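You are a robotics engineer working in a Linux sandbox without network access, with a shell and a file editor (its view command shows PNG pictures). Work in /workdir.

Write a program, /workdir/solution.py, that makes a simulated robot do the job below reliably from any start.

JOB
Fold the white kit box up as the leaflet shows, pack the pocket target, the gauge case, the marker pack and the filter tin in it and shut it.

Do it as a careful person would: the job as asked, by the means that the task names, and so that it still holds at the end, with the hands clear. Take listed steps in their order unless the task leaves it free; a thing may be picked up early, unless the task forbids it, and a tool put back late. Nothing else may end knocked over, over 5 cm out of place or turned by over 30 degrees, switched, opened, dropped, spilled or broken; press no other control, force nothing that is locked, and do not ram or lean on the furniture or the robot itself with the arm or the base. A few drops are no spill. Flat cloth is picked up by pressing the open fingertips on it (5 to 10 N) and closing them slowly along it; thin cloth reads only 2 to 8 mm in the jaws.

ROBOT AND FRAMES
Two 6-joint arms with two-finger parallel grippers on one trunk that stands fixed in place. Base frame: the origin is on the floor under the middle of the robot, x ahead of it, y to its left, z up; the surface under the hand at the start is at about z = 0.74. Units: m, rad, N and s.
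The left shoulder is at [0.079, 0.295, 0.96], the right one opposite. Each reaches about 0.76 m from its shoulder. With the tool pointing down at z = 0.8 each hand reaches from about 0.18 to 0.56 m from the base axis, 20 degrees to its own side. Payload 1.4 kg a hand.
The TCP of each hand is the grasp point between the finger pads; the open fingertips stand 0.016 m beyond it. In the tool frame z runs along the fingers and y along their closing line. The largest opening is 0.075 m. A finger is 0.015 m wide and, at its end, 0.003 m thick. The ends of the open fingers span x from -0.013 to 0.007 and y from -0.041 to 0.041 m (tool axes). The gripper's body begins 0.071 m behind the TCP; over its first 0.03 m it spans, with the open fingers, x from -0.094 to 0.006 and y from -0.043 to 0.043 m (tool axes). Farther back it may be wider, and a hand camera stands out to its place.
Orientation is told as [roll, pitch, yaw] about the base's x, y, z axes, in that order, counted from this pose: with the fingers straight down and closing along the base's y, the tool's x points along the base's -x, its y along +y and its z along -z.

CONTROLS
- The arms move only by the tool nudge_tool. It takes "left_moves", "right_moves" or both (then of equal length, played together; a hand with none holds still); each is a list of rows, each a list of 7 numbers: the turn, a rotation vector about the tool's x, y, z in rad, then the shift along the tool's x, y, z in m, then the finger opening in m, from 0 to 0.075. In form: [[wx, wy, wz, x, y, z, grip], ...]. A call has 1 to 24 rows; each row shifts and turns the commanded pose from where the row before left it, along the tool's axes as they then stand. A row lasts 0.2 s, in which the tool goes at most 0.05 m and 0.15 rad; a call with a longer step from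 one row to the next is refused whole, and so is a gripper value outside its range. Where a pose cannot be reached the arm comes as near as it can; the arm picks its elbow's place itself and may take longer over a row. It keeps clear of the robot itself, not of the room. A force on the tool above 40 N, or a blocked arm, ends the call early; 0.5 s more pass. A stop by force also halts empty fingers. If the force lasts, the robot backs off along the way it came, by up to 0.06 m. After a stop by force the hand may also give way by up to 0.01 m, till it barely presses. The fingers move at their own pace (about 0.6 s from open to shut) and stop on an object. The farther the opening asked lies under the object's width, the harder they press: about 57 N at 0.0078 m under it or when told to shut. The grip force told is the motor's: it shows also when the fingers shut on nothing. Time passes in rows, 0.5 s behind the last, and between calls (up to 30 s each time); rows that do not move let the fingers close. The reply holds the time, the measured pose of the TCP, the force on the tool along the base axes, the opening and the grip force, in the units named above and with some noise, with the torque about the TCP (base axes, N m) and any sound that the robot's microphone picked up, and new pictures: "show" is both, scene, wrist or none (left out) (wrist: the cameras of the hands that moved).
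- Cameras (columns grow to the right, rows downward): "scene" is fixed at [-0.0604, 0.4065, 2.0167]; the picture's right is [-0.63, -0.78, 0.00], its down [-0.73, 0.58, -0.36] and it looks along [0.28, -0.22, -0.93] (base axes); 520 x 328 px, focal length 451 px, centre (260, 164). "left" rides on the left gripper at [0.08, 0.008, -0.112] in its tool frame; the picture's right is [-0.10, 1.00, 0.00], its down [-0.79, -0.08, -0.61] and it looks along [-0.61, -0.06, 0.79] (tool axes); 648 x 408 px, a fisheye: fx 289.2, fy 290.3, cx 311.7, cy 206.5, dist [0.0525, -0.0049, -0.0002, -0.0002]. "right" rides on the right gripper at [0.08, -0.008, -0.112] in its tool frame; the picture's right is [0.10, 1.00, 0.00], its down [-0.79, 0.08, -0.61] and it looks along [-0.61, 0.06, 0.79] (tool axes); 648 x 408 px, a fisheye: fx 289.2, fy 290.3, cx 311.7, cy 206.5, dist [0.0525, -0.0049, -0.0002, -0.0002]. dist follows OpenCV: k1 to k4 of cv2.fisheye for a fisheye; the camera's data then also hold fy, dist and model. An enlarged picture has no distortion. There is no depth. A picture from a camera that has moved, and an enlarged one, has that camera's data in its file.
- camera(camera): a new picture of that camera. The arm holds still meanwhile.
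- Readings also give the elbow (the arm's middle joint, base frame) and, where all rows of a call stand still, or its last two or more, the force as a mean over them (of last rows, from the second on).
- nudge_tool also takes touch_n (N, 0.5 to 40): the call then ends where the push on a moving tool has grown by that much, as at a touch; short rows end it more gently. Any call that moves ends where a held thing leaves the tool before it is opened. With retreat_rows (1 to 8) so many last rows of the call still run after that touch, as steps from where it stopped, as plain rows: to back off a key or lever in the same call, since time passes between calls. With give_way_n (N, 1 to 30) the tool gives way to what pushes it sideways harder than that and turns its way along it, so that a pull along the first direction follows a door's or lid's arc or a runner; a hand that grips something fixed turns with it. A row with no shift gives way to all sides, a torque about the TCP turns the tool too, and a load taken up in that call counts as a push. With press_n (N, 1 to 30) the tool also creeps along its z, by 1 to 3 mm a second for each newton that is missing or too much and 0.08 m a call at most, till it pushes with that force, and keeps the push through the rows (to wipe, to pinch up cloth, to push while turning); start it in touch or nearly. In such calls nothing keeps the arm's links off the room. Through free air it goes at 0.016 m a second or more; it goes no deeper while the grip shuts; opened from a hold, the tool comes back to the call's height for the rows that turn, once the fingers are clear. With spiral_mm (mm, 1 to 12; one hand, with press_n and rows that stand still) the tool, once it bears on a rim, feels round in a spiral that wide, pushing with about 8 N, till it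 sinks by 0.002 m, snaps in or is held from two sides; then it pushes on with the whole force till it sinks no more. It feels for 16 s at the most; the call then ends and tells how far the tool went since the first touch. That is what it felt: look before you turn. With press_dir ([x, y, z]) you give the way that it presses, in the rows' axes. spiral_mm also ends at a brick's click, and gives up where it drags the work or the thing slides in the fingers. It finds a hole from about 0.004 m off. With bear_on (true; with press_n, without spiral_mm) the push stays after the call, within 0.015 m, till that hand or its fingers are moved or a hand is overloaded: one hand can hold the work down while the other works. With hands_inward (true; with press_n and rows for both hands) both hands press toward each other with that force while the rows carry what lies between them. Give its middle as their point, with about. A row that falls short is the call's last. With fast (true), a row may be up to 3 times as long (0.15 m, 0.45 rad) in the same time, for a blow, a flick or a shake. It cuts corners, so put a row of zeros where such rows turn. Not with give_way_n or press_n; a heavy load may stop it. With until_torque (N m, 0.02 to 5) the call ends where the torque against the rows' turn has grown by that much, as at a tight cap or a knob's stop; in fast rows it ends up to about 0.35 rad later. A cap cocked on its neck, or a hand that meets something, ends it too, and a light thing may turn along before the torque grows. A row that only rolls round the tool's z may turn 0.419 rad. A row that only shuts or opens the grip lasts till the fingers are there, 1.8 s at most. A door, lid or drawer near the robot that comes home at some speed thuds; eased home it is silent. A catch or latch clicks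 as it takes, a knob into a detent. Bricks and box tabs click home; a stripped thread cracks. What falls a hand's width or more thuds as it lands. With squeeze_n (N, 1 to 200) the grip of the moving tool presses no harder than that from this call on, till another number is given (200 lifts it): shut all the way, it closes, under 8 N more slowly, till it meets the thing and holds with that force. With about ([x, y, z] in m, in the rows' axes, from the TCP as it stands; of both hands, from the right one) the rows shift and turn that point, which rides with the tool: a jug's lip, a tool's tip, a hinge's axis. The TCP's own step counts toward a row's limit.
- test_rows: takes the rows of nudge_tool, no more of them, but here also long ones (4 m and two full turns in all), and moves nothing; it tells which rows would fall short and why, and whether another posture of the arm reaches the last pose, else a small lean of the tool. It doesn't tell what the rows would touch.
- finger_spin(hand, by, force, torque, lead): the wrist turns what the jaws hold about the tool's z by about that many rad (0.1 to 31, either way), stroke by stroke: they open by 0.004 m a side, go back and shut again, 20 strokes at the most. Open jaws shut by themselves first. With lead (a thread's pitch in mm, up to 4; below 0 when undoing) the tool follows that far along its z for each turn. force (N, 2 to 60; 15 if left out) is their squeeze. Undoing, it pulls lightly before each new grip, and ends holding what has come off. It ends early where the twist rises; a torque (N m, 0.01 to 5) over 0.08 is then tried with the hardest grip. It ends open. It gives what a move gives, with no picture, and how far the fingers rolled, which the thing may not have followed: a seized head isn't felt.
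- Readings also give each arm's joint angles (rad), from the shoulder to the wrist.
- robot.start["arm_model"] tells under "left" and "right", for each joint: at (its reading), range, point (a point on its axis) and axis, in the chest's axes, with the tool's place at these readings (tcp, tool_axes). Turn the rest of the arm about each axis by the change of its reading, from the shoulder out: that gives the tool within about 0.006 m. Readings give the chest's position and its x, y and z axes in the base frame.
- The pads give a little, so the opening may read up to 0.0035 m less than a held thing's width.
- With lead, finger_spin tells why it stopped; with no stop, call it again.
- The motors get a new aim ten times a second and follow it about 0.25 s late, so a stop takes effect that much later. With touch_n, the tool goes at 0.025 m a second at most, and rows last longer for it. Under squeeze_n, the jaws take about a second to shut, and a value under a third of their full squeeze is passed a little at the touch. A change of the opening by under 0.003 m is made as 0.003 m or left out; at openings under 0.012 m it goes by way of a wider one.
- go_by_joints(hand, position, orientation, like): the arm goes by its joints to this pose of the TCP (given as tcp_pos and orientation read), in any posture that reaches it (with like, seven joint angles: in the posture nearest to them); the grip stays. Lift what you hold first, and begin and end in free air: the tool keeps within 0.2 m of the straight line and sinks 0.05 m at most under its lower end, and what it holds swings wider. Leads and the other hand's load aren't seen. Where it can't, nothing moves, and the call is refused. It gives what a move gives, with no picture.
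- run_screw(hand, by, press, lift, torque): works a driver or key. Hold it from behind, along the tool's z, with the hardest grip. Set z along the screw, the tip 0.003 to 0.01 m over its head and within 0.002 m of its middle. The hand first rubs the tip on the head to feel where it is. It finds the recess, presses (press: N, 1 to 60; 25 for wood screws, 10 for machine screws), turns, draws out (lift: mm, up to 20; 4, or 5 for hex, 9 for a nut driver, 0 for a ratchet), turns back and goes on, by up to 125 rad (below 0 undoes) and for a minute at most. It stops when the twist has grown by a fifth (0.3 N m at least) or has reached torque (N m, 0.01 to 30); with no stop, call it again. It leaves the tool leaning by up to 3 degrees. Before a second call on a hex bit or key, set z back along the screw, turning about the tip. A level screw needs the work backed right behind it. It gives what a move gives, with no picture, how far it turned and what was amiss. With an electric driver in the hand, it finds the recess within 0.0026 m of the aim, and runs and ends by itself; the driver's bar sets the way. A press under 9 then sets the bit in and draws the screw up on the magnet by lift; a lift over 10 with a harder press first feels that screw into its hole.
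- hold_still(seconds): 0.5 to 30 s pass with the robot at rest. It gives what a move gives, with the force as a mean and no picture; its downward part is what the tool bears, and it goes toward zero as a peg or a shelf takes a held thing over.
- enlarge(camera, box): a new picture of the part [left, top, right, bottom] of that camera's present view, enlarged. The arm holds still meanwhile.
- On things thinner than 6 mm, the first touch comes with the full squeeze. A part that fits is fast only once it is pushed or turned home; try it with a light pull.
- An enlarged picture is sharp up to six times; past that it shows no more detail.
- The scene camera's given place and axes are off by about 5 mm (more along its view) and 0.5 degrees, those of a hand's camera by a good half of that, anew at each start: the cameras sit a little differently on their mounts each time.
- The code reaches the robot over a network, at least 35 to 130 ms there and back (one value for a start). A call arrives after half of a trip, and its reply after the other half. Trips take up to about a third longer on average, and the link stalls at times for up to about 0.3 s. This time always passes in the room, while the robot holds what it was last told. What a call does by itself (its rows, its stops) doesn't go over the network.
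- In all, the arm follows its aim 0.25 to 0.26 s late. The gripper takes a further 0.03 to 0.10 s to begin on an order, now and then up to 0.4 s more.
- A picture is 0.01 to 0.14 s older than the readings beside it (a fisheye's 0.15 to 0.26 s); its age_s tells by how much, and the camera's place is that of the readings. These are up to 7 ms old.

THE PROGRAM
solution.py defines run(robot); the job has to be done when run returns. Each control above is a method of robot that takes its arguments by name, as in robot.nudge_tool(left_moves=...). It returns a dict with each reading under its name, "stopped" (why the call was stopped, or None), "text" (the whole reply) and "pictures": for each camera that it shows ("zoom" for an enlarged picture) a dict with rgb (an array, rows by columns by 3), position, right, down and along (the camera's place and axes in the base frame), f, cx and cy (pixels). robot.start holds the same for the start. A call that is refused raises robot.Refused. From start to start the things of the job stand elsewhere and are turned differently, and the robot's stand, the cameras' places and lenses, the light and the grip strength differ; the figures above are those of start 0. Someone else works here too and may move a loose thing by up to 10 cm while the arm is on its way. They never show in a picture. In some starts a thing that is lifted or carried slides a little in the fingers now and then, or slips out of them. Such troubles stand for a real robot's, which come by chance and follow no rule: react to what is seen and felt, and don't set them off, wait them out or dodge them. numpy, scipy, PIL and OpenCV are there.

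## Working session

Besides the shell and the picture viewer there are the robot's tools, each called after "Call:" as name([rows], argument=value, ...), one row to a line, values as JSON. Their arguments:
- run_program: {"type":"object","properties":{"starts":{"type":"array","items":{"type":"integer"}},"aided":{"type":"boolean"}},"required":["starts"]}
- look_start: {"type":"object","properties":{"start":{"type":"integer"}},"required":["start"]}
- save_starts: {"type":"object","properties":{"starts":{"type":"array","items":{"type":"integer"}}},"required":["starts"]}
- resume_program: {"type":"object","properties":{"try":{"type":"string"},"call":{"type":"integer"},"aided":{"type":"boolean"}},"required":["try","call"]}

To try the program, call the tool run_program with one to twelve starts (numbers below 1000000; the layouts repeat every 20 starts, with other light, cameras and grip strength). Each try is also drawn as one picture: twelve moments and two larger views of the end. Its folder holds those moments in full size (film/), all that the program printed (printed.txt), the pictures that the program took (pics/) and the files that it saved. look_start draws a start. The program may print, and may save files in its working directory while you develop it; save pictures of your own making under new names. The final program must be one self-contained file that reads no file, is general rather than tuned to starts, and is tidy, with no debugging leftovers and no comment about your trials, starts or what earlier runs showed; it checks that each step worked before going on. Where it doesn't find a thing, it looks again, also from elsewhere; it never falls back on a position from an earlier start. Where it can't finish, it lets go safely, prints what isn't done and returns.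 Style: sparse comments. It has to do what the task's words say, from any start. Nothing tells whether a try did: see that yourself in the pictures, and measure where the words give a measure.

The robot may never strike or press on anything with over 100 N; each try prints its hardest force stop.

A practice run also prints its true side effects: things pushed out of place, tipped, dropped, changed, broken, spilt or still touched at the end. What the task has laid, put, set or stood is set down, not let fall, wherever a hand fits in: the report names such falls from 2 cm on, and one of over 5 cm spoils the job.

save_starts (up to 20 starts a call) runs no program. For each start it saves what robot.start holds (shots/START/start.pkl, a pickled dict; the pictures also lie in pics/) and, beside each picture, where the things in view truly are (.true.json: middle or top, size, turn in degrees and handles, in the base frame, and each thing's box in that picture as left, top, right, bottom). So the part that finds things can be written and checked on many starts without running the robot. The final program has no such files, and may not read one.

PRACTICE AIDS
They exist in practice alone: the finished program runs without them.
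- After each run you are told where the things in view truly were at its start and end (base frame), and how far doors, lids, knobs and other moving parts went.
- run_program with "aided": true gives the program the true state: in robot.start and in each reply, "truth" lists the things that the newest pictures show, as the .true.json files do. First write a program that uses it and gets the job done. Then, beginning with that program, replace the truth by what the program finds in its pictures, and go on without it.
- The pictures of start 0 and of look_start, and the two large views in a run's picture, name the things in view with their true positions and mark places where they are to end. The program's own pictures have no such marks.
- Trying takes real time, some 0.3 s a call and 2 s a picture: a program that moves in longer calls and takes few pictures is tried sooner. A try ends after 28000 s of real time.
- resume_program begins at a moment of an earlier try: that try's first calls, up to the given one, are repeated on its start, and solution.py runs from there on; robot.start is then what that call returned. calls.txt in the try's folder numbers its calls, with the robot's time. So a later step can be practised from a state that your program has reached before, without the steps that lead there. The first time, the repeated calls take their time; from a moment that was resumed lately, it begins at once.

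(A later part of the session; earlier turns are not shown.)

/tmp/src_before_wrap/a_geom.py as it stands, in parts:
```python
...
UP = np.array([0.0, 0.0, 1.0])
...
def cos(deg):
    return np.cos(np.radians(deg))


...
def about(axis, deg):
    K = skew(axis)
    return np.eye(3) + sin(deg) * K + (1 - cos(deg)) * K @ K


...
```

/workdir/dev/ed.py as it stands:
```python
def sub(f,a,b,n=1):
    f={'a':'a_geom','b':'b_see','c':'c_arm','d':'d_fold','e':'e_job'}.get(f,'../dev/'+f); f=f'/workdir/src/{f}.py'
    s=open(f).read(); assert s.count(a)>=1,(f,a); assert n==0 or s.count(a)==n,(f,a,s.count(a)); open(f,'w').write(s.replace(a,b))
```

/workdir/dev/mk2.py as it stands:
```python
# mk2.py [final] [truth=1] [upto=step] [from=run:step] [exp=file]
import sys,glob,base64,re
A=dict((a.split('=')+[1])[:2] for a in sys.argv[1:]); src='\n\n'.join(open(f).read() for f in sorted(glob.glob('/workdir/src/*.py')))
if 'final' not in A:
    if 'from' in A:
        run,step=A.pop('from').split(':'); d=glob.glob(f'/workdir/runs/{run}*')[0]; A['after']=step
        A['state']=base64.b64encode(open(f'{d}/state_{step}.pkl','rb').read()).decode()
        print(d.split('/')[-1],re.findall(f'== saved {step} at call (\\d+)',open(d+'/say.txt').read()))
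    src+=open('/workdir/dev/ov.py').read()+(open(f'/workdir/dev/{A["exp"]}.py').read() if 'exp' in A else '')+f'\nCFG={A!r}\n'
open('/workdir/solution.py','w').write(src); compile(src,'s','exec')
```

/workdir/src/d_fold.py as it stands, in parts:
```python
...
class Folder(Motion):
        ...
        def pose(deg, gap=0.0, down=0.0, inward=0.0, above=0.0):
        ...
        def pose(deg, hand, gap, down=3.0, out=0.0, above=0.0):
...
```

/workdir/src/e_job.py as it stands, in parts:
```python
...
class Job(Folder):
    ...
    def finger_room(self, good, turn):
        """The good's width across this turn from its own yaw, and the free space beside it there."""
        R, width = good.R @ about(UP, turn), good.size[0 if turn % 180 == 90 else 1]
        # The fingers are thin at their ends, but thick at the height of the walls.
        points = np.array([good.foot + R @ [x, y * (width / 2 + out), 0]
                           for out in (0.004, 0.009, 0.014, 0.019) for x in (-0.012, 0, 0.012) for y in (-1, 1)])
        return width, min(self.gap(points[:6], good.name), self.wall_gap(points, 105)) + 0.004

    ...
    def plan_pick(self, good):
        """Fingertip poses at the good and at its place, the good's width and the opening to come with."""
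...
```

Call:
run_program(starts=[212,232], aided=true)

```text
start 212: the program ran to its end; ended at 203 s after 84 calls; force stops 0; side effects: none; picture: runs/127_start212/film.png
truly, at the start (base frame, m): white kit box middle [0.35, 0.171, 0.741], turned 173.0 degrees; pocket target middle [0.293, -0.234, 0.752], turned -90.0 degrees; white kit box inside top [0.35, 0.169, 0.743], turned 173.0 degrees; gauge case middle [0.293, -0.31, 0.754], turned -90.0 degrees; marker pack middle [0.397, -0.234, 0.753], turned -90.0 degrees; filter tin middle [0.397, -0.31, 0.753], turned -90.0 degrees; kit goods tray middle [0.345, -0.272, 0.746], turned -90.0 degrees; white kit box right back ear middle [0.222, 0.075, 0.741], turned to 0.0 degrees (shut 90.0, open 0.0); white kit box back wall middle [0.337, 0.061, 0.741], turned to -0.0 degrees (shut 90.0, open 0.0); white kit box right lid wing middle [0.219, -0.035, 0.741], turned to 0.0 degrees (shut 90.0, open 0.0); white kit box lid middle [0.325, -0.044, 0.741], turned to 0.0 degrees (shut 90.0, open 0.0); white kit box lid flap middle [0.313, -0.144, 0.741], turned to 0.0 degrees (shut 90.0, open 0.0); white kit box right side middle [0.235, 0.184, 0.741], turned to 0.0 degrees (shut 90.0, open 0.0); white kit box left back ear middle [0.452, 0.048, 0.741], turned to 0.0 degrees (shut 90.0, open 0.0); white kit box left lid wing middle [0.429, -0.06, 0.741], turned to 0.0 degrees (shut 90.0, open 0.0); white kit box left side middle [0.465, 0.157, 0.741], turned to 0.0 degrees (shut 90.0, open 0.0)
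truly, at the end (base frame, m): white kit box middle [0.35, 0.171, 0.741], turned 173.0 degrees; pocket target middle [0.348, 0.109, 0.751], turned -89.0 degrees; white kit box inside top [0.35, 0.169, 0.743], turned 173.0 degrees; gauge case middle [0.433, 0.111, 0.753], turned 180.0 degrees; marker pack middle [0.345, 0.043, 0.752], turned -90.0 degrees; filter tin middle [0.442, 0.045, 0.752], turned -90.0 degrees; kit goods tray middle [0.345, -0.272, 0.746], turned -90.0 degrees; white kit box lid flap middle [0.313, -0.144, 0.742], turned to 0.0 degrees (shut 90.0, open 0.0); white kit box lid middle [0.325, -0.044, 0.742], turned to -0.0 degrees (shut 90.0, open 0.0); white kit box right lid wing middle [0.219, -0.035, 0.742], turned to 0.0 degrees (shut 90.0, open 0.0); white kit box left lid wing middle [0.429, -0.06, 0.742], turned to 0.0 degrees (shut 90.0, open 0.0); white kit box inner wall middle [0.369, 0.335, 0.742], turned to -0.0 degrees (shut 90.0, open 0.0); white kit box wall top middle [0.366, 0.308, 0.742], turned to -0.0 degrees (shut 90.0, open 0.0); white kit box right front ear middle [0.248, 0.296, 0.742], turned to -0.0 degrees (shut 90.0, open 0.0); white kit box back wall middle [0.337, 0.061, 0.741], turned to 0.0 degrees (shut 90.0, open 0.0); white kit box front wall middle [0.363, 0.281, 0.742], turned to 0.0 degrees (shut 90.0, open 0.0)
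truly, parts that move: white kit box right back ear turns from 90 (shut) to 0 (open) degrees: 0 at the start, 0 to 0 on the way, 0 at the end; white kit box back wall turns from 90 (shut) to 0 (open) degrees: -0 at the start, -0 to -0 on the way, 0 at the end; white kit box right lid wing turns from 90 (shut) to 0 (open) degrees: 0 at the start, 0 to 0 on the way, 0 at the end; white kit box lid turns from 90 (shut) to 0 (open) degrees: 0 at the start, 0 to 0 on the way, -0 at the end; white kit box lid flap turns from 90 (shut) to 0 (open) degrees: 0 at the start, 0 to 0 on the way, 0 at the end; white kit box right side turns from 90 (shut) to 0 (open) degrees: 0 at the start, 0 to 0 on the way, 0 at the end; white kit box left back ear turns from 90 (shut) to 0 (open) degrees: 0 at the start, 0 to 0 on the way, 0 at the end; white kit box left lid wing turns from 90 (shut) to 0 (open) degrees: 0 at the start, 0 to 0 on the way, 0 at the end

start 232: the program ran to its end; ended at 204 s after 84 calls; force stops 0; side effects: none; picture: runs/127_start232/film.png
truly, at the start (base frame, m): white kit box middle [0.35, 0.171, 0.741], turned 173.0 degrees; pocket target middle [0.293, -0.234, 0.752], turned -90.0 degrees; white kit box inside top [0.35, 0.169, 0.743], turned 173.0 degrees; gauge case middle [0.293, -0.31, 0.754], turned -90.0 degrees; marker pack middle [0.397, -0.234, 0.753], turned -90.0 degrees; filter tin middle [0.397, -0.31, 0.753], turned -90.0 degrees; white kit box right back ear middle [0.222, 0.075, 0.741], turned to 0.0 degrees (shut 90.0, open 0.0); white kit box back wall middle [0.337, 0.061, 0.741], turned to -0.0 degrees (shut 90.0, open 0.0); white kit box right lid wing middle [0.219, -0.035, 0.741], turned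 to 0.0 degrees (shut 90.0, open 0.0); kit goods tray middle [0.345, -0.272, 0.746], turned -90.0 degrees; white kit box lid middle [0.325, -0.044, 0.741], turned to 0.0 degrees (shut 90.0, open 0.0); white kit box right side middle [0.235, 0.184, 0.741], turned to 0.0 degrees (shut 90.0, open 0.0); white kit box lid flap middle [0.313, -0.144, 0.741], turned to 0.0 degrees (shut 90.0, open 0.0); white kit box left back ear middle [0.452, 0.048, 0.741], turned to 0.0 degrees (shut 90.0, open 0.0); white kit box left lid wing middle [0.429, -0.06, 0.741], turned to 0.0 degrees (shut 90.0, open 0.0); white kit box left side middle [0.465, 0.157, 0.741], turned to 0.0 degrees (shut 90.0, open 0.0)
truly, at the end (base frame, m): white kit box middle [0.35, 0.171, 0.741], turned 173.0 degrees; pocket target middle [0.349, 0.11, 0.751], turned -90.0 degrees; white kit box inside top [0.35, 0.169, 0.743], turned 173.0 degrees; gauge case middle [0.425, 0.112, 0.753], turned -180.0 degrees; marker pack middle [0.344, 0.045, 0.752], turned -90.0 degrees; filter tin middle [0.44, 0.046, 0.752], turned -90.0 degrees; kit goods tray middle [0.345, -0.272, 0.746], turned -90.0 degrees; white kit box lid flap middle [0.313, -0.144, 0.742], turned to 0.0 degrees (shut 90.0, open 0.0); white kit box lid middle [0.325, -0.044, 0.742], turned to -0.0 degrees (shut 90.0, open 0.0); white kit box right lid wing middle [0.219, -0.035, 0.742], turned to -0.0 degrees (shut 90.0, open 0.0); white kit box left lid wing middle [0.429, -0.06, 0.742], turned to 0.0 degrees (shut 90.0, open 0.0); white kit box inner wall middle [0.369, 0.335, 0.742], turned to -0.0 degrees (shut 90.0, open 0.0); white kit box wall top middle [0.366, 0.308, 0.742], turned to -0.0 degrees (shut 90.0, open 0.0); white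 kit box right front ear middle [0.248, 0.296, 0.742], turned to -0.0 degrees (shut 90.0, open 0.0); white kit box back wall middle [0.337, 0.061, 0.741], turned to 0.0 degrees (shut 90.0, open 0.0); white kit box front wall middle [0.363, 0.281, 0.742], turned to -0.0 degrees (shut 90.0, open 0.0)
truly, parts that move: white kit box right back ear turns from 90 (shut) to 0 (open) degrees: 0 at the start, 0 to 0 on the way, 0 at the end; white kit box back wall turns from 90 (shut) to 0 (open) degrees: -0 at the start, -0 to -0 on the way, 0 at the end; white kit box right lid wing turns from 90 (shut) to 0 (open) degrees: 0 at the start, 0 to 0 on the way, -0 at the end; white kit box lid turns from 90 (shut) to 0 (open) degrees: 0 at the start, 0 to 0 on the way, -0 at the end; white kit box right side turns from 90 (shut) to 0 (open) degrees: 0 at the start, 0 to 0 on the way, 0 at the end; white kit box lid flap turns from 90 (shut) to 0 (open) degrees: 0 at the start, 0 to 0 on the way, 0 at the end; white kit box left back ear turns from 90 (shut) to 0 (open) degrees: 0 at the start, 0 to 0 on the way, 0 at the end; white kit box left lid wing turns from 90 (shut) to 0 (open) degrees: 0 at the start, 0 to 0 on the way, 0 at the end
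```

```bash
cd /workdir/runs; for r in 127_start212 127_start232; do sed -n '/saved survey/,$p' $r/say.txt | grep  "FAULT\|spy\|!!\|set_grip" | cut -c1-230; echo ======; done;  grep  "FAULT\|spy\|!!" 123_start212/say.txt | cut -c1-260 | tail -30
```

```text
spy 30 pocket ('[288 -237 743]', 0) ERR [-5 3 -1] 0
spy 33 pocket ('[286 -237 743]', 0) ERR [-7 2 -1] 0
spy 34 pocket ('[288 -236 743]', 0) ERR [-5 3 -1] 0
  36 put.set_grip R[-104 -306 7] e[-2 -0 -1] F[0 -0 3] w[-0 0 -0] o43.3/24   
  39 put.set_grip R[-43 36 5] e[-1 -2 -4] F[0 -0 2] w[-1 0 -0] o55.5/0   
spy 43 gauge  ('[288 -314 743]', 0) ERR [-5 2 -1] 0
spy 46 gauge  ('[286 -314 743]', 0) ERR [-6 2 -1] 0
spy 47 gauge  ('[285 -315 743]', 0) ERR [-7 1 -1] 0
  49 put.set_grip R[-106 -385 9] e[-1 -1 0] F[0 0 -1] w[-0 -0 0] o61.9/24 gauge[291 -310 754 -90 0]  
  53 put.set_grip R[40 36 9] e[-0 -2 0] F[0 0 -0] w[-0 0 -0] o73.7/0   
spy 57 marker ('[392 -238 743]', 6) ERR [-5 1 -1] 6
spy 60 marker ('[391 -237 743]', 0) ERR [-6 2 -1] 0
spy 61 marker ('[391 -238 743]', 0) ERR [-5 1 -1] 0
  63 put.set_grip R[-1 -309 7] e[-2 -1 -2] F[0 0 1] w[-0 0 0] o43.3/25   
  66 put.set_grip R[-49 -27 5] e[-2 -1 -3] F[0 -0 1] w[-0 0 -0] o55.5/0 marke[345 43 752 -90 0]  
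spy 70 filter None 
spy 71 filter ('[390 -314 743]', 0) ERR [-6 1 -1] 0
spy 74 filter ('[388 -313 743]', 0) ERR [-8 2 -1] 0
spy 75 filter ('[387 -313 743]', 0) ERR [-10 2 -1] 0
  77 put.set_grip R[-4 -382 6] e[-1 1 -2] F[-1 -0 2] w[0 0 -0] o44.1/24   
  80 put.set_grip R[47 -29 6] e[-1 -3 -3] F[-0 -0 2] w[-0 1 -0] o56.2/0   
======
spy 30 pocket ('[288 -236 743]', 0) ERR [-5 4 -1] 0
spy 33 pocket ('[288 -237 743]', 0) ERR [-5 2 -1] 0
spy 34 pocket ('[289 -237 743]', 0) ERR [-4 2 -1] 0
  36 put.set_grip R[-104 -307 8] e[-2 -1 -1] F[0 0 1] w[-0 0 0] o43.4/24   
  39 put.set_grip R[-43 35 5] e[-1 -3 -3] F[0 0 0] w[-1 0 -0] o55.3/0   
spy 43 gauge  ('[287 -315 743]', 0) ERR [-6 1 -1] 0
spy 46 gauge  ('[285 -314 743]', 0) ERR [-7 2 -1] 0
spy 47 gauge  ('[284 -310 743]', 0) ERR [-8 6 -1] 0
  49 put.set_grip R[-105 -380 9] e[1 0 1] F[-0 1 -2] w[0 -0 0] o61.7/25   
  53 put.set_grip R[39 38 7] e[-1 -0 -2] F[0 -0 0] w[0 0 -0] o73.6/0   
spy 57 marker ('[392 -238 743]', 6) ERR [-5 1 -1] 6
spy 60 marker ('[390 -238 743]', 0) ERR [-7 1 -1] 0
spy 61 marker ('[391 -238 743]', 0) ERR [-5 1 -1] 0
  63 put.set_grip R[0 -309 7] e[-1 -1 -1] F[0 0 1] w[-0 0 0] o43.6/24   
  66 put.set_grip R[-49 -28 6] e[-2 -2 -3] F[0 -0 2] w[0 1 -1] o55.4/0   
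spy 70 filter None 
spy 71 filter ('[390 -315 743]', 0) ERR [-6 0 -1] 0
spy 74 filter ('[387 -313 743]', 0) ERR [-9 2 -1] 0
spy 75 filter ('[390 -314 743]', 0) ERR [-7 1 -1] 0
  77 put.set_grip R[-2 -384 8] e[-1 0 -1] F[-0 0 0] w[-0 0 0] o44.1/24   
  80 put.set_grip R[46 -30 5] e[-2 -4 -3] F[-0 -0 3] w[-1 0 -0] o56.2/0   
======
spy 417 pocket ('[288 -237 743]', 0) ERR [-5 3 -1] 0
spy 418 pocket ('[288 -236 743]', 0) ERR [-5 4 -1] 0
spy 427 pocket ('[351 109 743]', 0) ERR [1 1 0] 0
spy 427 gauge  None 
spy 428 gauge  ('[285 -312 743]', 0) ERR [-8 3 -1] 0
spy 431 gauge  ('[285 -309 743]', 0) ERR [-8 6 -1] 0
spy 432 gauge  ('[285 -309 743]', 177) ERR [-8 6 -1] -3
spy 436 gauge  None 
spy 437 gauge  ('[285 -312 743]', 0) ERR [-8 4 -1] 0
spy 440 gauge  ('[285 -311 743]', 0) ERR [-8 4 -1] 0
spy 441 gauge  ('[285 -310 743]', 177) ERR [-8 5 -1] -3
spy 445 gauge  None 
spy 446 gauge  ('[285 -312 743]', 177) ERR [-8 3 -1] -3
spy 449 gauge  ('[283 -313 743]', 0) ERR [-10 3 -1] 0
  450 put.reach_for R[-107 -388 62] e[-0 -1 -0] F[0 0 0] w[0 0 -0] o74.9/0 ## right hand out of reach, approached as far as the arm can: row 10 (row 10: the arm would meet the robot's body; short by 0.001 m and 0.105 rad)   !! right hand out of reach, approach
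FAULT 450 pack right hand out of reach, approached as far as the arm can: row 10 (row 10: the arm would meet the robot's body; short by 0.001 m and 0.105 rad) ['put', 'reach_for', 'line', 'line']
spy 459 gauge  None 
spy 460 gauge  ('[285 -312 743]', 0) ERR [-8 3 -1] 0
spy 463 gauge  ('[285 -311 743]', 0) ERR [-8 4 -1] 0
spy 464 gauge  ('[284 -310 743]', 0) ERR [-9 5 -1] 0
spy 474 gauge  ('[433 111 743]', 90) ERR [-0 0 0] 0
spy 474 marker ('[392 -238 743]', 6) ERR [-5 1 -1] 6
spy 477 marker ('[391 -238 743]', 0) ERR [-6 1 -1] 0
spy 478 marker ('[391 -238 743]', 90) ERR [-5 1 -1] 0
spy 487 marker ('[346 46 743]', 0) ERR [-1 0 0] -1
spy 487 filter None 
spy 488 filter ('[389 -314 743]', 0) ERR [-8 1 -1] 0
spy 491 filter ('[384 -314 743]', 0) ERR [-12 1 -1] 0
spy 492 filter ('[388 -313 743]', 0) ERR [-9 2 -1] 0
spy 501 filter ('[442 44 743]', 0) ERR [-1 -1 0] 0
```

```bash
cd /workdir/dev; PYTHONPATH=. python3 - <<'E'
from ed import sub
sub('e','''    def plan_pick(self, good):
        """Fingertip poses at the good and at its place, the good's width and the opening to come with."""
        def merit(turn):
            width, room = self.finger_room(good, turn)
            return min(room, 0.012) - width / 4 + 0.002 * cos(good.yaw + turn - self.box.pose[2])
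''','''    def plan_pick(self, good, begun=None):
        """Fingertip poses at the good and at its place, the good's width and the opening to come with."""
        def merit(turn):
            width, room = self.finger_room(good, turn)
            liking = 0.002 * self.box.R[:, 1] if begun is None else 0.02 * begun[:, 1]
            return min(room, 0.012) - width / 4 + liking @ about(UP, good.yaw + turn)[:, 1]
''')
sub('e','''            plan = self.plan_pick(good)
        return plan if''','''            plan = self.plan_pick(good, R)
        return plan if''')
E
grep -n "^DOWN" ../src/a_geom.py; grep -n "plan_pick" *.py | grep -v final_v1; python3 mk2.py strict=25; awk 'length>120' ../src/*.py
```

```text
23:DOWN = np.diag([-1.0, 1.0, -1.0])  # the tool's axes at orientation zero
dry2.py:72:    def plan_pick(s,g): r=Job.plan_pick(s,g); s.w=r[2]; s.note('lean',g.name[:4],round(np.degrees(np.arccos(-r[0][1][2,2])))) if os.environ.get('V') else 0; s.noted.clear(); return r
```

Call:
run_program(starts=[211,212,215,220,222,226,230,237,238,239,252,255], aided=true)

```text
start 211: the program ran to its end; ended at 1447 s after 568 calls; force stops 0; side effects: none; picture: runs/128_start211/film.png
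truly, at the start (base frame, m): white kit box middle [0.432, 0.195, 0.741], turned 169.0 degrees; pocket target middle [0.393, -0.234, 0.752], turned -90.0 degrees; white kit box inside top [0.432, 0.193, 0.743], turned 169.0 degrees; gauge case middle [0.393, -0.31, 0.754], turned -90.0 degrees; marker pack middle [0.497, -0.234, 0.753], turned -90.0 degrees; filter tin middle [0.497, -0.31, 0.753], turned -90.0 degrees; white kit box right lid wing middle [0.287, -0.001, 0.741], turned to 0.0 degrees (shut 90.0, open 0.0); white kit box right back ear middle [0.298, 0.108, 0.741], turned to 0.0 degrees (shut 90.0, open 0.0); white kit box lid middle [0.391, -0.018, 0.741], turned to 0.0 degrees (shut 90.0, open 0.0); white kit box back wall middle [0.411, 0.086, 0.741], turned to -0.0 degrees (shut 90.0, open 0.0); white kit box right side middle [0.319, 0.217, 0.741], turned to 0.0 degrees (shut 90.0, open 0.0); white kit box lid flap middle [0.372, -0.117, 0.741], turned to 0.0 degrees (shut 90.0, open 0.0); white kit box left lid wing middle [0.495, -0.041, 0.741], turned to 0.0 degrees (shut 90.0, open 0.0); white kit box left back ear middle [0.525, 0.065, 0.741], turned to 0.0 degrees (shut 90.0, open 0.0); white kit box right front ear middle [0.34, 0.327, 0.741], turned to -0.0 degrees (shut 90.0, open 0.0); white kit box left side middle [0.546, 0.173, 0.741], turned to 0.0 degrees (shut 90.0, open 0.0)
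truly, at the end (base frame, m): white kit box middle [0.378, 0.067, 0.741], turned 0.0 degrees; white kit box inside top [0.378, 0.069, 0.743], turned 0.0 degrees; kit goods tray middle [0.445, -0.272, 0.746], turned -90.0 degrees; white kit box wall top middle [0.378, -0.016, 0.79], turned to 87.2 degrees (shut 90.0, open 0.0); white kit box front wall middle [0.378, -0.02, 0.766], turned to 89.4 degrees (shut 90.0, open 0.0); white kit box inner wall middle [0.378, -0.012, 0.766], turned to 92.0 degrees (shut 90.0, open 0.0); white kit box lid flap middle [0.378, -0.008, 0.763], turned to 85.1 degrees (shut 90.0, open 0.0); white kit box left side middle [0.286, 0.067, 0.766], turned to 89.6 degrees (shut 90.0, open 0.0); white kit box left lid wing middle [0.29, 0.072, 0.768], turned to 88.6 degrees (shut 90.0, open 0.0); white kit box lid middle [0.378, 0.074, 0.786], turned to 94.7 degrees (shut 90.0, open 0.0); white kit box right side middle [0.469, 0.067, 0.766], turned to 90.0 degrees (shut 90.0, open 0.0); white kit box right lid wing middle [0.465, 0.072, 0.768], turned to 88.0 degrees (shut 90.0, open 0.0); white kit box left back ear middle [0.313, 0.151, 0.766], turned to 89.8 degrees (shut 90.0, open 0.0); white kit box back wall middle [0.377, 0.155, 0.766], turned to 87.6 degrees (shut 90.0, open 0.0)
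truly, parts that move: white kit box right lid wing turns from 90 (shut) to 0 (open) degrees: 0 at the start, 0 to 158.4 on the way, 88 at the end; white kit box right back ear turns from 90 (shut) to 0 (open) degrees: 0 at the start, -52.9 to 155.7 on the way, 89.5 at the end; white kit box lid turns from 90 (shut) to 0 (open) degrees: 0 at the start, -0.7 to 94.8 on the way, 94.7 at the end; white kit box back wall turns from 90 (shut) to 0 (open) degrees: -0 at the start, -0.5 to 90.5 on the way, 87.6 at the end; white kit box right side turns from 90 (shut) to 0 (open) degrees: 0 at the start, 0 to 156.1 on the way, 90 at the end; white kit box lid flap turns from 90 (shut) to 0 (open) degrees: 0 at the start, -0.1 to 128.7 on the way, 85.1 at the end; white kit box left lid wing turns from 90 (shut) to 0 (open) degrees: 0 at the start, 0 to 162.7 on the way, 88.6 at the end; white kit box left back ear turns from 90 (shut) to 0 (open) degrees: 0 at the start, -75.5 to 153.8 on the way, 89.8 at the end

start 212: the program ran to its end; ended at 1258 s after 494 calls; force stops 0; side effects: none; picture: runs/128_start212/film.png
truly, at the start (base frame, m): white kit box middle [0.35, 0.171, 0.741], turned 173.0 degrees; pocket target middle [0.293, -0.234, 0.752], turned -90.0 degrees; white kit box inside top [0.35, 0.169, 0.743], turned 173.0 degrees; gauge case middle [0.293, -0.31, 0.754], turned -90.0 degrees; marker pack middle [0.397, -0.234, 0.753], turned -90.0 degrees; filter tin middle [0.397, -0.31, 0.753], turned -90.0 degrees; kit goods tray middle [0.345, -0.272, 0.746], turned -90.0 degrees; white kit box right back ear middle [0.222, 0.075, 0.741], turned to 0.0 degrees (shut 90.0, open 0.0); white kit box back wall middle [0.337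, 0.061, 0.741], turned to -0.0 degrees (shut 90.0, open 0.0); white kit box right lid wing middle [0.219, -0.035, 0.741], turned to 0.0 degrees (shut 90.0, open 0.0); white kit box lid middle [0.325, -0.044, 0.741], turned to 0.0 degrees (shut 90.0, open 0.0); white kit box lid flap middle [0.313, -0.144, 0.741], turned to 0.0 degrees (shut 90.0, open 0.0); white kit box right side middle [0.235, 0.184, 0.741], turned to 0.0 degrees (shut 90.0, open 0.0); white kit box left back ear middle [0.452, 0.048, 0.741], turned to 0.0 degrees (shut 90.0, open 0.0); white kit box left lid wing middle [0.429, -0.06, 0.741], turned to 0.0 degrees (shut 90.0, open 0.0); white kit box left side middle [0.465, 0.157, 0.741], turned to 0.0 degrees (shut 90.0, open 0.0)
truly, at the end (base frame, m): white kit box middle [0.392, 0.086, 0.741], turned 0.0 degrees; pocket target middle [0.348, 0.121, 0.751], turned -180.0 degrees; white kit box inside top [0.392, 0.088, 0.743], turned 0.0 degrees; gauge case middle [0.431, 0.124, 0.753], turned 179.0 degrees; kit goods tray middle [0.345, -0.272, 0.746], turned -90.0 degrees; white kit box wall top middle [0.392, 0.002, 0.79], turned to 83.5 degrees (shut 90.0, open 0.0); white kit box front wall middle [0.392, -0.001, 0.766], turned to 89.4 degrees (shut 90.0, open 0.0); white kit box inner wall middle [0.392, 0.006, 0.767], turned to 95.6 degrees (shut 90.0, open 0.0); white kit box lid flap middle [0.392, 0.011, 0.763], turned to 85.0 degrees (shut 90.0, open 0.0); white kit box left side middle [0.3, 0.086, 0.766], turned to 90.1 degrees (shut 90.0, open 0.0); white kit box left lid wing middle [0.305, 0.09, 0.768], turned to 92.3 degrees (shut 90.0, open 0.0); white kit box lid middle [0.392, 0.093, 0.786], turned to 94.7 degrees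 (shut 90.0, open 0.0); white kit box right lid wing middle [0.477, 0.091, 0.768], turned to 95.7 degrees (shut 90.0, open 0.0); white kit box right side middle [0.483, 0.086, 0.766], turned to 90.2 degrees (shut 90.0, open 0.0); white kit box left back ear middle [0.327, 0.169, 0.765], turned to 89.4 degrees (shut 90.0, open 0.0); white kit box back wall middle [0.391, 0.174, 0.766], turned to 87.5 degrees (shut 90.0, open 0.0)
truly, parts that move: white kit box right back ear turns from 90 (shut) to 0 (open) degrees: 0 at the start, -78.8 to 155.2 on the way, 89.6 at the end; white kit box back wall turns from 90 (shut) to 0 (open) degrees: -0 at the start, -0.8 to 90.5 on the way, 87.5 at the end; white kit box right lid wing turns from 90 (shut) to 0 (open) degrees: 0 at the start, 0 to 171.2 on the way, 95.7 at the end; white kit box lid turns from 90 (shut) to 0 (open) degrees: 0 at the start, -0.8 to 94.8 on the way, 94.7 at the end; white kit box lid flap turns from 90 (shut) to 0 (open) degrees: 0 at the start, -0.1 to 127.6 on the way, 85 at the end; white kit box right side turns from 90 (shut) to 0 (open) degrees: 0 at the start, 0 to 163.1 on the way, 90.2 at the end; white kit box left back ear turns from 90 (shut) to 0 (open) degrees: 0 at the start, -77 to 153.3 on the way, 89.4 at the end; white kit box left lid wing turns from 90 (shut) to 0 (open) degrees: 0 at the start, 0 to 166.5 on the way, 92.3 at the end

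start 215: the program ran to its end; ended at 1267 s after 485 calls; force stops 3, the hardest at 40 N; side effects: none; picture: runs/128_start215/film.png
truly, at the start (base frame, m): white kit box middle [0.436, 0.157, 0.741], turned 168.0 degrees; pocket target middle [0.393, -0.234, 0.752], turned -90.0 degrees; white kit box inside top [0.436, 0.156, 0.743], turned 168.0 degrees; gauge case middle [0.393, -0.31, 0.754], turned -90.0 degrees; marker pack middle [0.497, -0.234, 0.753], turned -90.0 degrees; filter tin middle [0.497, -0.31, 0.753], turned -90.0 degrees; white kit box right lid wing middle [0.288, -0.036, 0.741], turned to 0.0 degrees (shut 90.0, open 0.0); white kit box right back ear middle [0.301, 0.073, 0.741], turned to 0.0 degrees (shut 90.0, open 0.0); white kit box lid middle [0.392, -0.054, 0.741], turned to 0.0 degrees (shut 90.0, open 0.0); white kit box back wall middle [0.413, 0.049, 0.741], turned to -0.0 degrees (shut 90.0, open 0.0); white kit box lid flap middle [0.371, -0.153, 0.741], turned to 0.0 degrees (shut 90.0, open 0.0); white kit box right side middle [0.323, 0.181, 0.741], turned to 0.0 degrees (shut 90.0, open 0.0); kit goods tray middle [0.445, -0.272, 0.746], turned -90.0 degrees; white kit box left lid wing middle [0.495, -0.079, 0.741], turned to 0.0 degrees (shut 90.0, open 0.0); white kit box left back ear middle [0.527, 0.026, 0.741], turned to 0.0 degrees (shut 90.0, open 0.0); white kit box right front ear middle [0.346, 0.291, 0.741], turned to -0.0 degrees (shut 90.0, open 0.0)
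truly, at the end (base frame, m): white kit box middle [0.383, 0.057, 0.741], turned -2.0 degrees; white kit box inside top [0.383, 0.059, 0.743], turned -2.0 degrees; kit goods tray middle [0.445, -0.272, 0.746], turned -90.0 degrees; white kit box wall top middle [0.381, -0.026, 0.79], turned to 82.4 degrees (shut 90.0, open 0.0); white kit box front wall middle [0.381, -0.03, 0.766], turned to 89.4 degrees (shut 90.0, open 0.0); white kit box inner wall middle [0.381, -0.023, 0.767], turned to 96.6 degrees (shut 90.0, open 0.0); white kit box lid flap middle [0.381, -0.018, 0.763], turned to 85.4 degrees (shut 90.0, open 0.0); white kit box left side middle [0.291, 0.06, 0.766], turned to 89.6 degrees (shut 90.0, open 0.0); white kit box left lid wing middle [0.297, 0.064, 0.767], turned to 91.0 degrees (shut 90.0, open 0.0); white kit box lid middle [0.383, 0.064, 0.786], turned to 94.4 degrees (shut 90.0, open 0.0); white kit box right lid wing middle [0.468, 0.059, 0.768], turned to 96.8 degrees (shut 90.0, open 0.0); white kit box right side middle [0.475, 0.055, 0.766], turned to 89.6 degrees (shut 90.0, open 0.0); white kit box left back ear middle [0.321, 0.142, 0.766], turned to 90.1 degrees (shut 90.0, open 0.0)
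truly, parts that move: white kit box right lid wing turns from 90 (shut) to 0 (open) degrees: 0 at the start, 0 to 172 on the way, 96.8 at the end; white kit box right back ear turns from 90 (shut) to 0 (open) degrees: 0 at the start, -20.9 to 155.1 on the way, 89.5 at the end; white kit box lid turns from 90 (shut) to 0 (open) degrees: 0 at the start, -0.7 to 94.8 on the way, 94.4 at the end; white kit box back wall turns from 90 (shut) to 0 (open) degrees: -0 at the start, -1 to 90.5 on the way, 87.9 at the end; white kit box lid flap turns from 90 (shut) to 0 (open) degrees: 0 at the start, -0.1 to 127.6 on the way, 85.4 at the end; white kit box right side turns from 90 (shut) to 0 (open) degrees: 0 at the start, 0 to 145.3 on the way, 89.6 at the end; white kit box left lid wing turns from 90 (shut) to 0 (open) degrees: 0 at the start, 0 to 166 on the way, 91 at the end; white kit box left back ear turns from 90 (shut) to 0 (open) degrees: 0 at the start, -76.9 to 153.5 on the way, 90.1 at the end

start 220: the program ran to its end; ended at 1233 s after 490 calls; force stops 1, the hardest at 40 N; side effects: none; picture: runs/128_start220/film.png
truly, at the start (base frame, m): white kit box middle [0.345, 0.301, 0.741], turned 175.0 degrees; pocket target middle [0.293, -0.084, 0.752], turned -90.0 degrees; white kit box inside top [0.345, 0.299, 0.743], turned 175.0 degrees; gauge case middle [0.293, -0.16, 0.754], turned -90.0 degrees; marker pack middle [0.397, -0.084, 0.753], turned -90.0 degrees; filter tin middle [0.397, -0.16, 0.753], turned -90.0 degrees; white kit box left side middle [0.46, 0.291, 0.741], turned to 0.0 degrees (shut 90.0, open 0.0); white kit box back wall middle [0.335, 0.19, 0.741], turned to -0.0 degrees (shut 90.0,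 open 0.0); white kit box front wall middle [0.354, 0.411, 0.741], turned to -0.0 degrees (shut 90.0, open 0.0); white kit box left back ear middle [0.45, 0.181, 0.741], turned to 0.0 degrees (shut 90.0, open 0.0); white kit box right side middle [0.229, 0.311, 0.741], turned to 0.0 degrees (shut 90.0, open 0.0); white kit box left front ear middle [0.47, 0.403, 0.741], turned to -0.0 degrees (shut 90.0, open 0.0); white kit box wall top middle [0.357, 0.438, 0.741], turned to -0.0 degrees (shut 90.0, open 0.0); white kit box right back ear middle [0.22, 0.201, 0.741], turned to 0.0 degrees (shut 90.0, open 0.0); white kit box inner wall middle [0.359, 0.465, 0.741], turned to 0.0 degrees (shut 90.0, open 0.0); white kit box right front ear middle [0.239, 0.423, 0.741], turned to -0.0 degrees (shut 90.0, open 0.0)
truly, at the end (base frame, m): white kit box middle [0.378, 0.069, 0.741], turned 0.0 degrees; pocket target middle [0.341, 0.105, 0.751], turned -90.0 degrees; white kit box inside top [0.378, 0.071, 0.743], turned 0.0 degrees; gauge case middle [0.417, 0.107, 0.753], turned 179.0 degrees; marker pack middle [0.33, 0.042, 0.752], turned -91.0 degrees; filter tin middle [0.429, 0.04, 0.752], turned -90.0 degrees; kit goods tray middle [0.345, -0.122, 0.746], turned -90.0 degrees; white kit box wall top middle [0.377, -0.014, 0.79], turned to 87.3 degrees (shut 90.0, open 0.0); white kit box front wall middle [0.377, -0.018, 0.766], turned to 89.4 degrees (shut 90.0, open 0.0); white kit box inner wall middle [0.377, -0.011, 0.766], turned to 91.9 degrees (shut 90.0, open 0.0); white kit box lid flap middle [0.377, -0.006, 0.765], turned to 85.4 degrees (shut 90.0, open 0.0); white kit box left side middle [0.286, 0.07, 0.766], turned to 89.6 degrees (shut 90.0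, open 0.0); white kit box left lid wing middle [0.292, 0.074, 0.768], turned to 92.6 degrees (shut 90.0, open 0.0); white kit box lid middle [0.378, 0.076, 0.787], turned to 94.3 degrees (shut 90.0, open 0.0); white kit box right lid wing middle [0.463, 0.073, 0.768], turned to 95.9 degrees (shut 90.0, open 0.0); white kit box right side middle [0.469, 0.068, 0.766], turned to 90.1 degrees (shut 90.0, open 0.0)
truly, parts that move: white kit box left side turns from 90 (shut) to 0 (open) degrees: 0 at the start, 0 to 162.8 on the way, 89.6 at the end; white kit box back wall turns from 90 (shut) to 0 (open) degrees: -0 at the start, -1.1 to 90.5 on the way, 88.8 at the end; white kit box front wall turns from 90 (shut) to 0 (open) degrees: -0 at the start, -0.2 to 90.6 on the way, 89.4 at the end; white kit box left back ear turns from 90 (shut) to 0 (open) degrees: 0 at the start, -76.3 to 155.3 on the way, 89.7 at the end; white kit box right side turns from 90 (shut) to 0 (open) degrees: 0 at the start, 0 to 155.7 on the way, 90.1 at the end; white kit box left front ear turns from 90 (shut) to 0 (open) degrees: -0 at the start, -76.1 to 155.2 on the way, 89.6 at the end; white kit box wall top turns from 90 (shut) to 0 (open) degrees: -0 at the start, -0 to 88.2 on the way, 87.3 at the end; white kit box right back ear turns from 90 (shut) to 0 (open) degrees: 0 at the start, -51.4 to 155.3 on the way, 89.5 at the end

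start 222: the program ran to its end; ended at 1287 s after 502 calls; force stops 0; side effects: none; picture: runs/128_start222/film.png
truly, at the start (base frame, m): white kit box middle [0.518, 0.29, 0.741], turned -166.0 degrees; pocket target middle [0.443, -0.134, 0.752], turned -90.0 degrees; white kit box inside top [0.518, 0.288, 0.743], turned -166.0 degrees; gauge case middle [0.443, -0.21, 0.754], turned -90.0 degrees; marker pack middle [0.547, -0.134, 0.753], turned -90.0 degrees; filter tin middle [0.547, -0.21, 0.753], turned -90.0 degrees; kit goods tray middle [0.495, -0.172, 0.746], turned -90.0 degrees; white kit box right back ear middle [0.432, 0.155, 0.741], turned to 0.0 degrees (shut 90.0, open 0.0); white kit box right side middle [0.406, 0.262, 0.741], turned to 0.0 degrees (shut 90.0, open 0.0); white kit box right lid wing middle [0.468, 0.052, 0.741], turned to 0.0 degrees (shut 90.0, open 0.0); white kit box back wall middle [0.544, 0.182, 0.741], turned to -0.0 degrees (shut 90.0, open 0.0); white kit box lid flap middle [0.594, -0.018, 0.741], turned to 0.0 degrees (shut 90.0, open 0.0); white kit box right front ear middle [0.379, 0.371, 0.741], turned to -0.0 degrees (shut 90.0, open 0.0); white kit box lid middle [0.57, 0.08, 0.741], turned to 0.0 degrees (shut 90.0, open 0.0); white kit box front wall middle [0.491, 0.397, 0.741], turned to -0.0 degrees (shut 90.0, open 0.0); white kit box wall top middle [0.485, 0.424, 0.741], turned to -0.0 degrees (shut 90.0, open 0.0)
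truly, at the end (base frame, m): white kit box middle [0.403, 0.067, 0.741], turned -1.0 degrees; pocket target middle [0.366, 0.103, 0.751], turned -92.0 degrees; white kit box inside top [0.403, 0.068, 0.743], turned -1.0 degrees; gauge case middle [0.445, 0.104, 0.753], turned -92.0 degrees; white kit box wall top middle [0.401, -0.017, 0.79], turned to 85.1 degrees (shut 90.0, open 0.0); kit goods tray middle [0.495, -0.172, 0.746], turned -90.0 degrees; white kit box front wall middle [0.401, -0.02, 0.766], turned to 89.4 degrees (shut 90.0, open 0.0); white kit box inner wall middle [0.401, -0.013, 0.766], turned to 94.1 degrees (shut 90.0, open 0.0); white kit box lid flap middle [0.401, -0.009, 0.765], turned to 85.5 degrees (shut 90.0, open 0.0); white kit box left side middle [0.311, 0.069, 0.766], turned to 89.6 degrees (shut 90.0, open 0.0); white kit box left lid wing middle [0.316, 0.073, 0.768], turned to 91.2 degrees (shut 90.0, open 0.0); white kit box lid middle [0.403, 0.074, 0.787], turned to 94.2 degrees (shut 90.0, open 0.0); white kit box right lid wing middle [0.488, 0.069, 0.768], turned to 95.8 degrees (shut 90.0, open 0.0); white kit box right side middle [0.494, 0.065, 0.766], turned to 90.0 degrees (shut 90.0, open 0.0); white kit box left back ear middle [0.34, 0.151, 0.766], turned to 89.9 degrees (shut 90.0, open 0.0)
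truly, parts that move: white kit box right back ear turns from 90 (shut) to 0 (open) degrees: 0 at the start, -64 to 154.9 on the way, 89.5 at the end; white kit box right side turns from 90 (shut) to 0 (open) degrees: 0 at the start, 0 to 159.7 on the way, 90 at the end; white kit box right lid wing turns from 90 (shut) to 0 (open) degrees: 0 at the start, 0 to 171.6 on the way, 95.8 at the end; white kit box back wall turns from 90 (shut) to 0 (open) degrees: -0 at the start, -1.1 to 88.9 on the way, 39.4 at the end; white kit box lid flap turns from 90 (shut) to 0 (open) degrees: 0 at the start, -0.1 to 128.4 on the way, 85.5 at the end; white kit box right front ear turns from 90 (shut) to 0 (open) degrees: -0 at the start, -63.8 to 155.4 on the way, 89.6 at the end; white kit box lid turns from 90 (shut) to 0 (open) degrees: 0 at the start, -0.4 to 94.8 on the way, 94.2 at the end; white kit box front wall turns from 90 (shut) to 0 (open) degrees: -0 at the start, -0.3 to 90.7 on the way, 89.4 at the end

start 226: the program ran to its end; ended at 1251 s after 484 calls; force stops 0; side effects: none; picture: runs/128_start226/film.png
truly, at the start (base frame, m): white kit box middle [0.522, 0.227, 0.741], turned 141.0 degrees; pocket target middle [0.443, -0.184, 0.752], turned -90.0 degrees; white kit box inside top [0.521, 0.225, 0.743], turned 141.0 degrees; gauge case middle [0.443, -0.26, 0.754], turned -90.0 degrees; marker pack middle [0.547, -0.184, 0.753], turned -90.0 degrees; filter tin middle [0.547, -0.26, 0.753], turned -90.0 degrees; white kit box right lid wing middle [0.301, 0.123, 0.741], turned to 0.0 degrees (shut 90.0, open 0.0); white kit box right back ear middle [0.363, 0.214, 0.741], turned to 0.0 degrees (shut 90.0, open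 0.0); white kit box lid middle [0.385, 0.059, 0.741], turned to -0.0 degrees (shut 90.0, open 0.0); white kit box back wall middle [0.452, 0.141, 0.741], turned to -0.0 degrees (shut 90.0, open 0.0); white kit box lid flap middle [0.321, -0.019, 0.741], turned to 0.0 degrees (shut 90.0, open 0.0); white kit box right side middle [0.432, 0.3, 0.741], turned to 0.0 degrees (shut 90.0, open 0.0); white kit box left lid wing middle [0.465, -0.01, 0.741], turned to 0.0 degrees (shut 90.0, open 0.0); white kit box left back ear middle [0.542, 0.068, 0.741], turned to 0.0 degrees (shut 90.0, open 0.0); white kit box left side middle [0.612, 0.154, 0.741], turned to 0.0 degrees (shut 90.0, open 0.0); white kit box right front ear middle [0.503, 0.387, 0.741], turned to -0.0 degrees (shut 90.0, open 0.0)
truly, at the end (base frame, m): white kit box middle [0.41, 0.063, 0.741], turned -1.0 degrees; pocket target middle [0.368, 0.098, 0.751], turned -91.0 degrees; white kit box inside top [0.41, 0.065, 0.743], turned -1.0 degrees; kit goods tray middle [0.495, -0.222, 0.746], turned -90.0 degrees; white kit box wall top middle [0.409, -0.021, 0.79], turned to 85.7 degrees (shut 90.0, open 0.0); white kit box front wall middle [0.409, -0.024, 0.766], turned to 89.4 degrees (shut 90.0, open 0.0); white kit box inner wall middle [0.409, -0.017, 0.766], turned to 93.4 degrees (shut 90.0, open 0.0); white kit box lid flap middle [0.409, -0.012, 0.764], turned to 85.1 degrees (shut 90.0, open 0.0); white kit box left side middle [0.318, 0.064, 0.766], turned to 89.6 degrees (shut 90.0, open 0.0); white kit box left lid wing middle [0.324, 0.068, 0.768], turned to 93.3 degrees (shut 90.0, open 0.0); white kit box lid middle [0.41, 0.07, 0.786], turned to 94.6 degrees (shut 90.0, open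 0.0); white kit box right lid wing middle [0.495, 0.067, 0.768], turned to 95.5 degrees (shut 90.0, open 0.0); white kit box right side middle [0.501, 0.062, 0.766], turned to 89.9 degrees (shut 90.0, open 0.0); white kit box left back ear middle [0.346, 0.147, 0.766], turned to 89.4 degrees (shut 90.0, open 0.0)
truly, parts that move: white kit box right lid wing turns from 90 (shut) to 0 (open) degrees: 0 at the start, 0 to 171.8 on the way, 95.5 at the end; white kit box right back ear turns from 90 (shut) to 0 (open) degrees: 0 at the start, -52.7 to 155.1 on the way, 89.6 at the end; white kit box lid turns from 90 (shut) to 0 (open) degrees: -0 at the start, -0.6 to 94.8 on the way, 94.6 at the end; white kit box back wall turns from 90 (shut) to 0 (open) degrees: -0 at the start, -1.1 to 90.5 on the way, 90.5 at the end; white kit box lid flap turns from 90 (shut) to 0 (open) degrees: 0 at the start, -0.1 to 128.1 on the way, 85.1 at the end; white kit box right side turns from 90 (shut) to 0 (open) degrees: 0 at the start, 0 to 156.1 on the way, 89.9 at the end; white kit box left lid wing turns from 90 (shut) to 0 (open) degrees: 0 at the start, 0 to 169.1 on the way, 93.3 at the end; white kit box left back ear turns from 90 (shut) to 0 (open) degrees: 0 at the start, -75.1 to 153.9 on the way, 89.4 at the end

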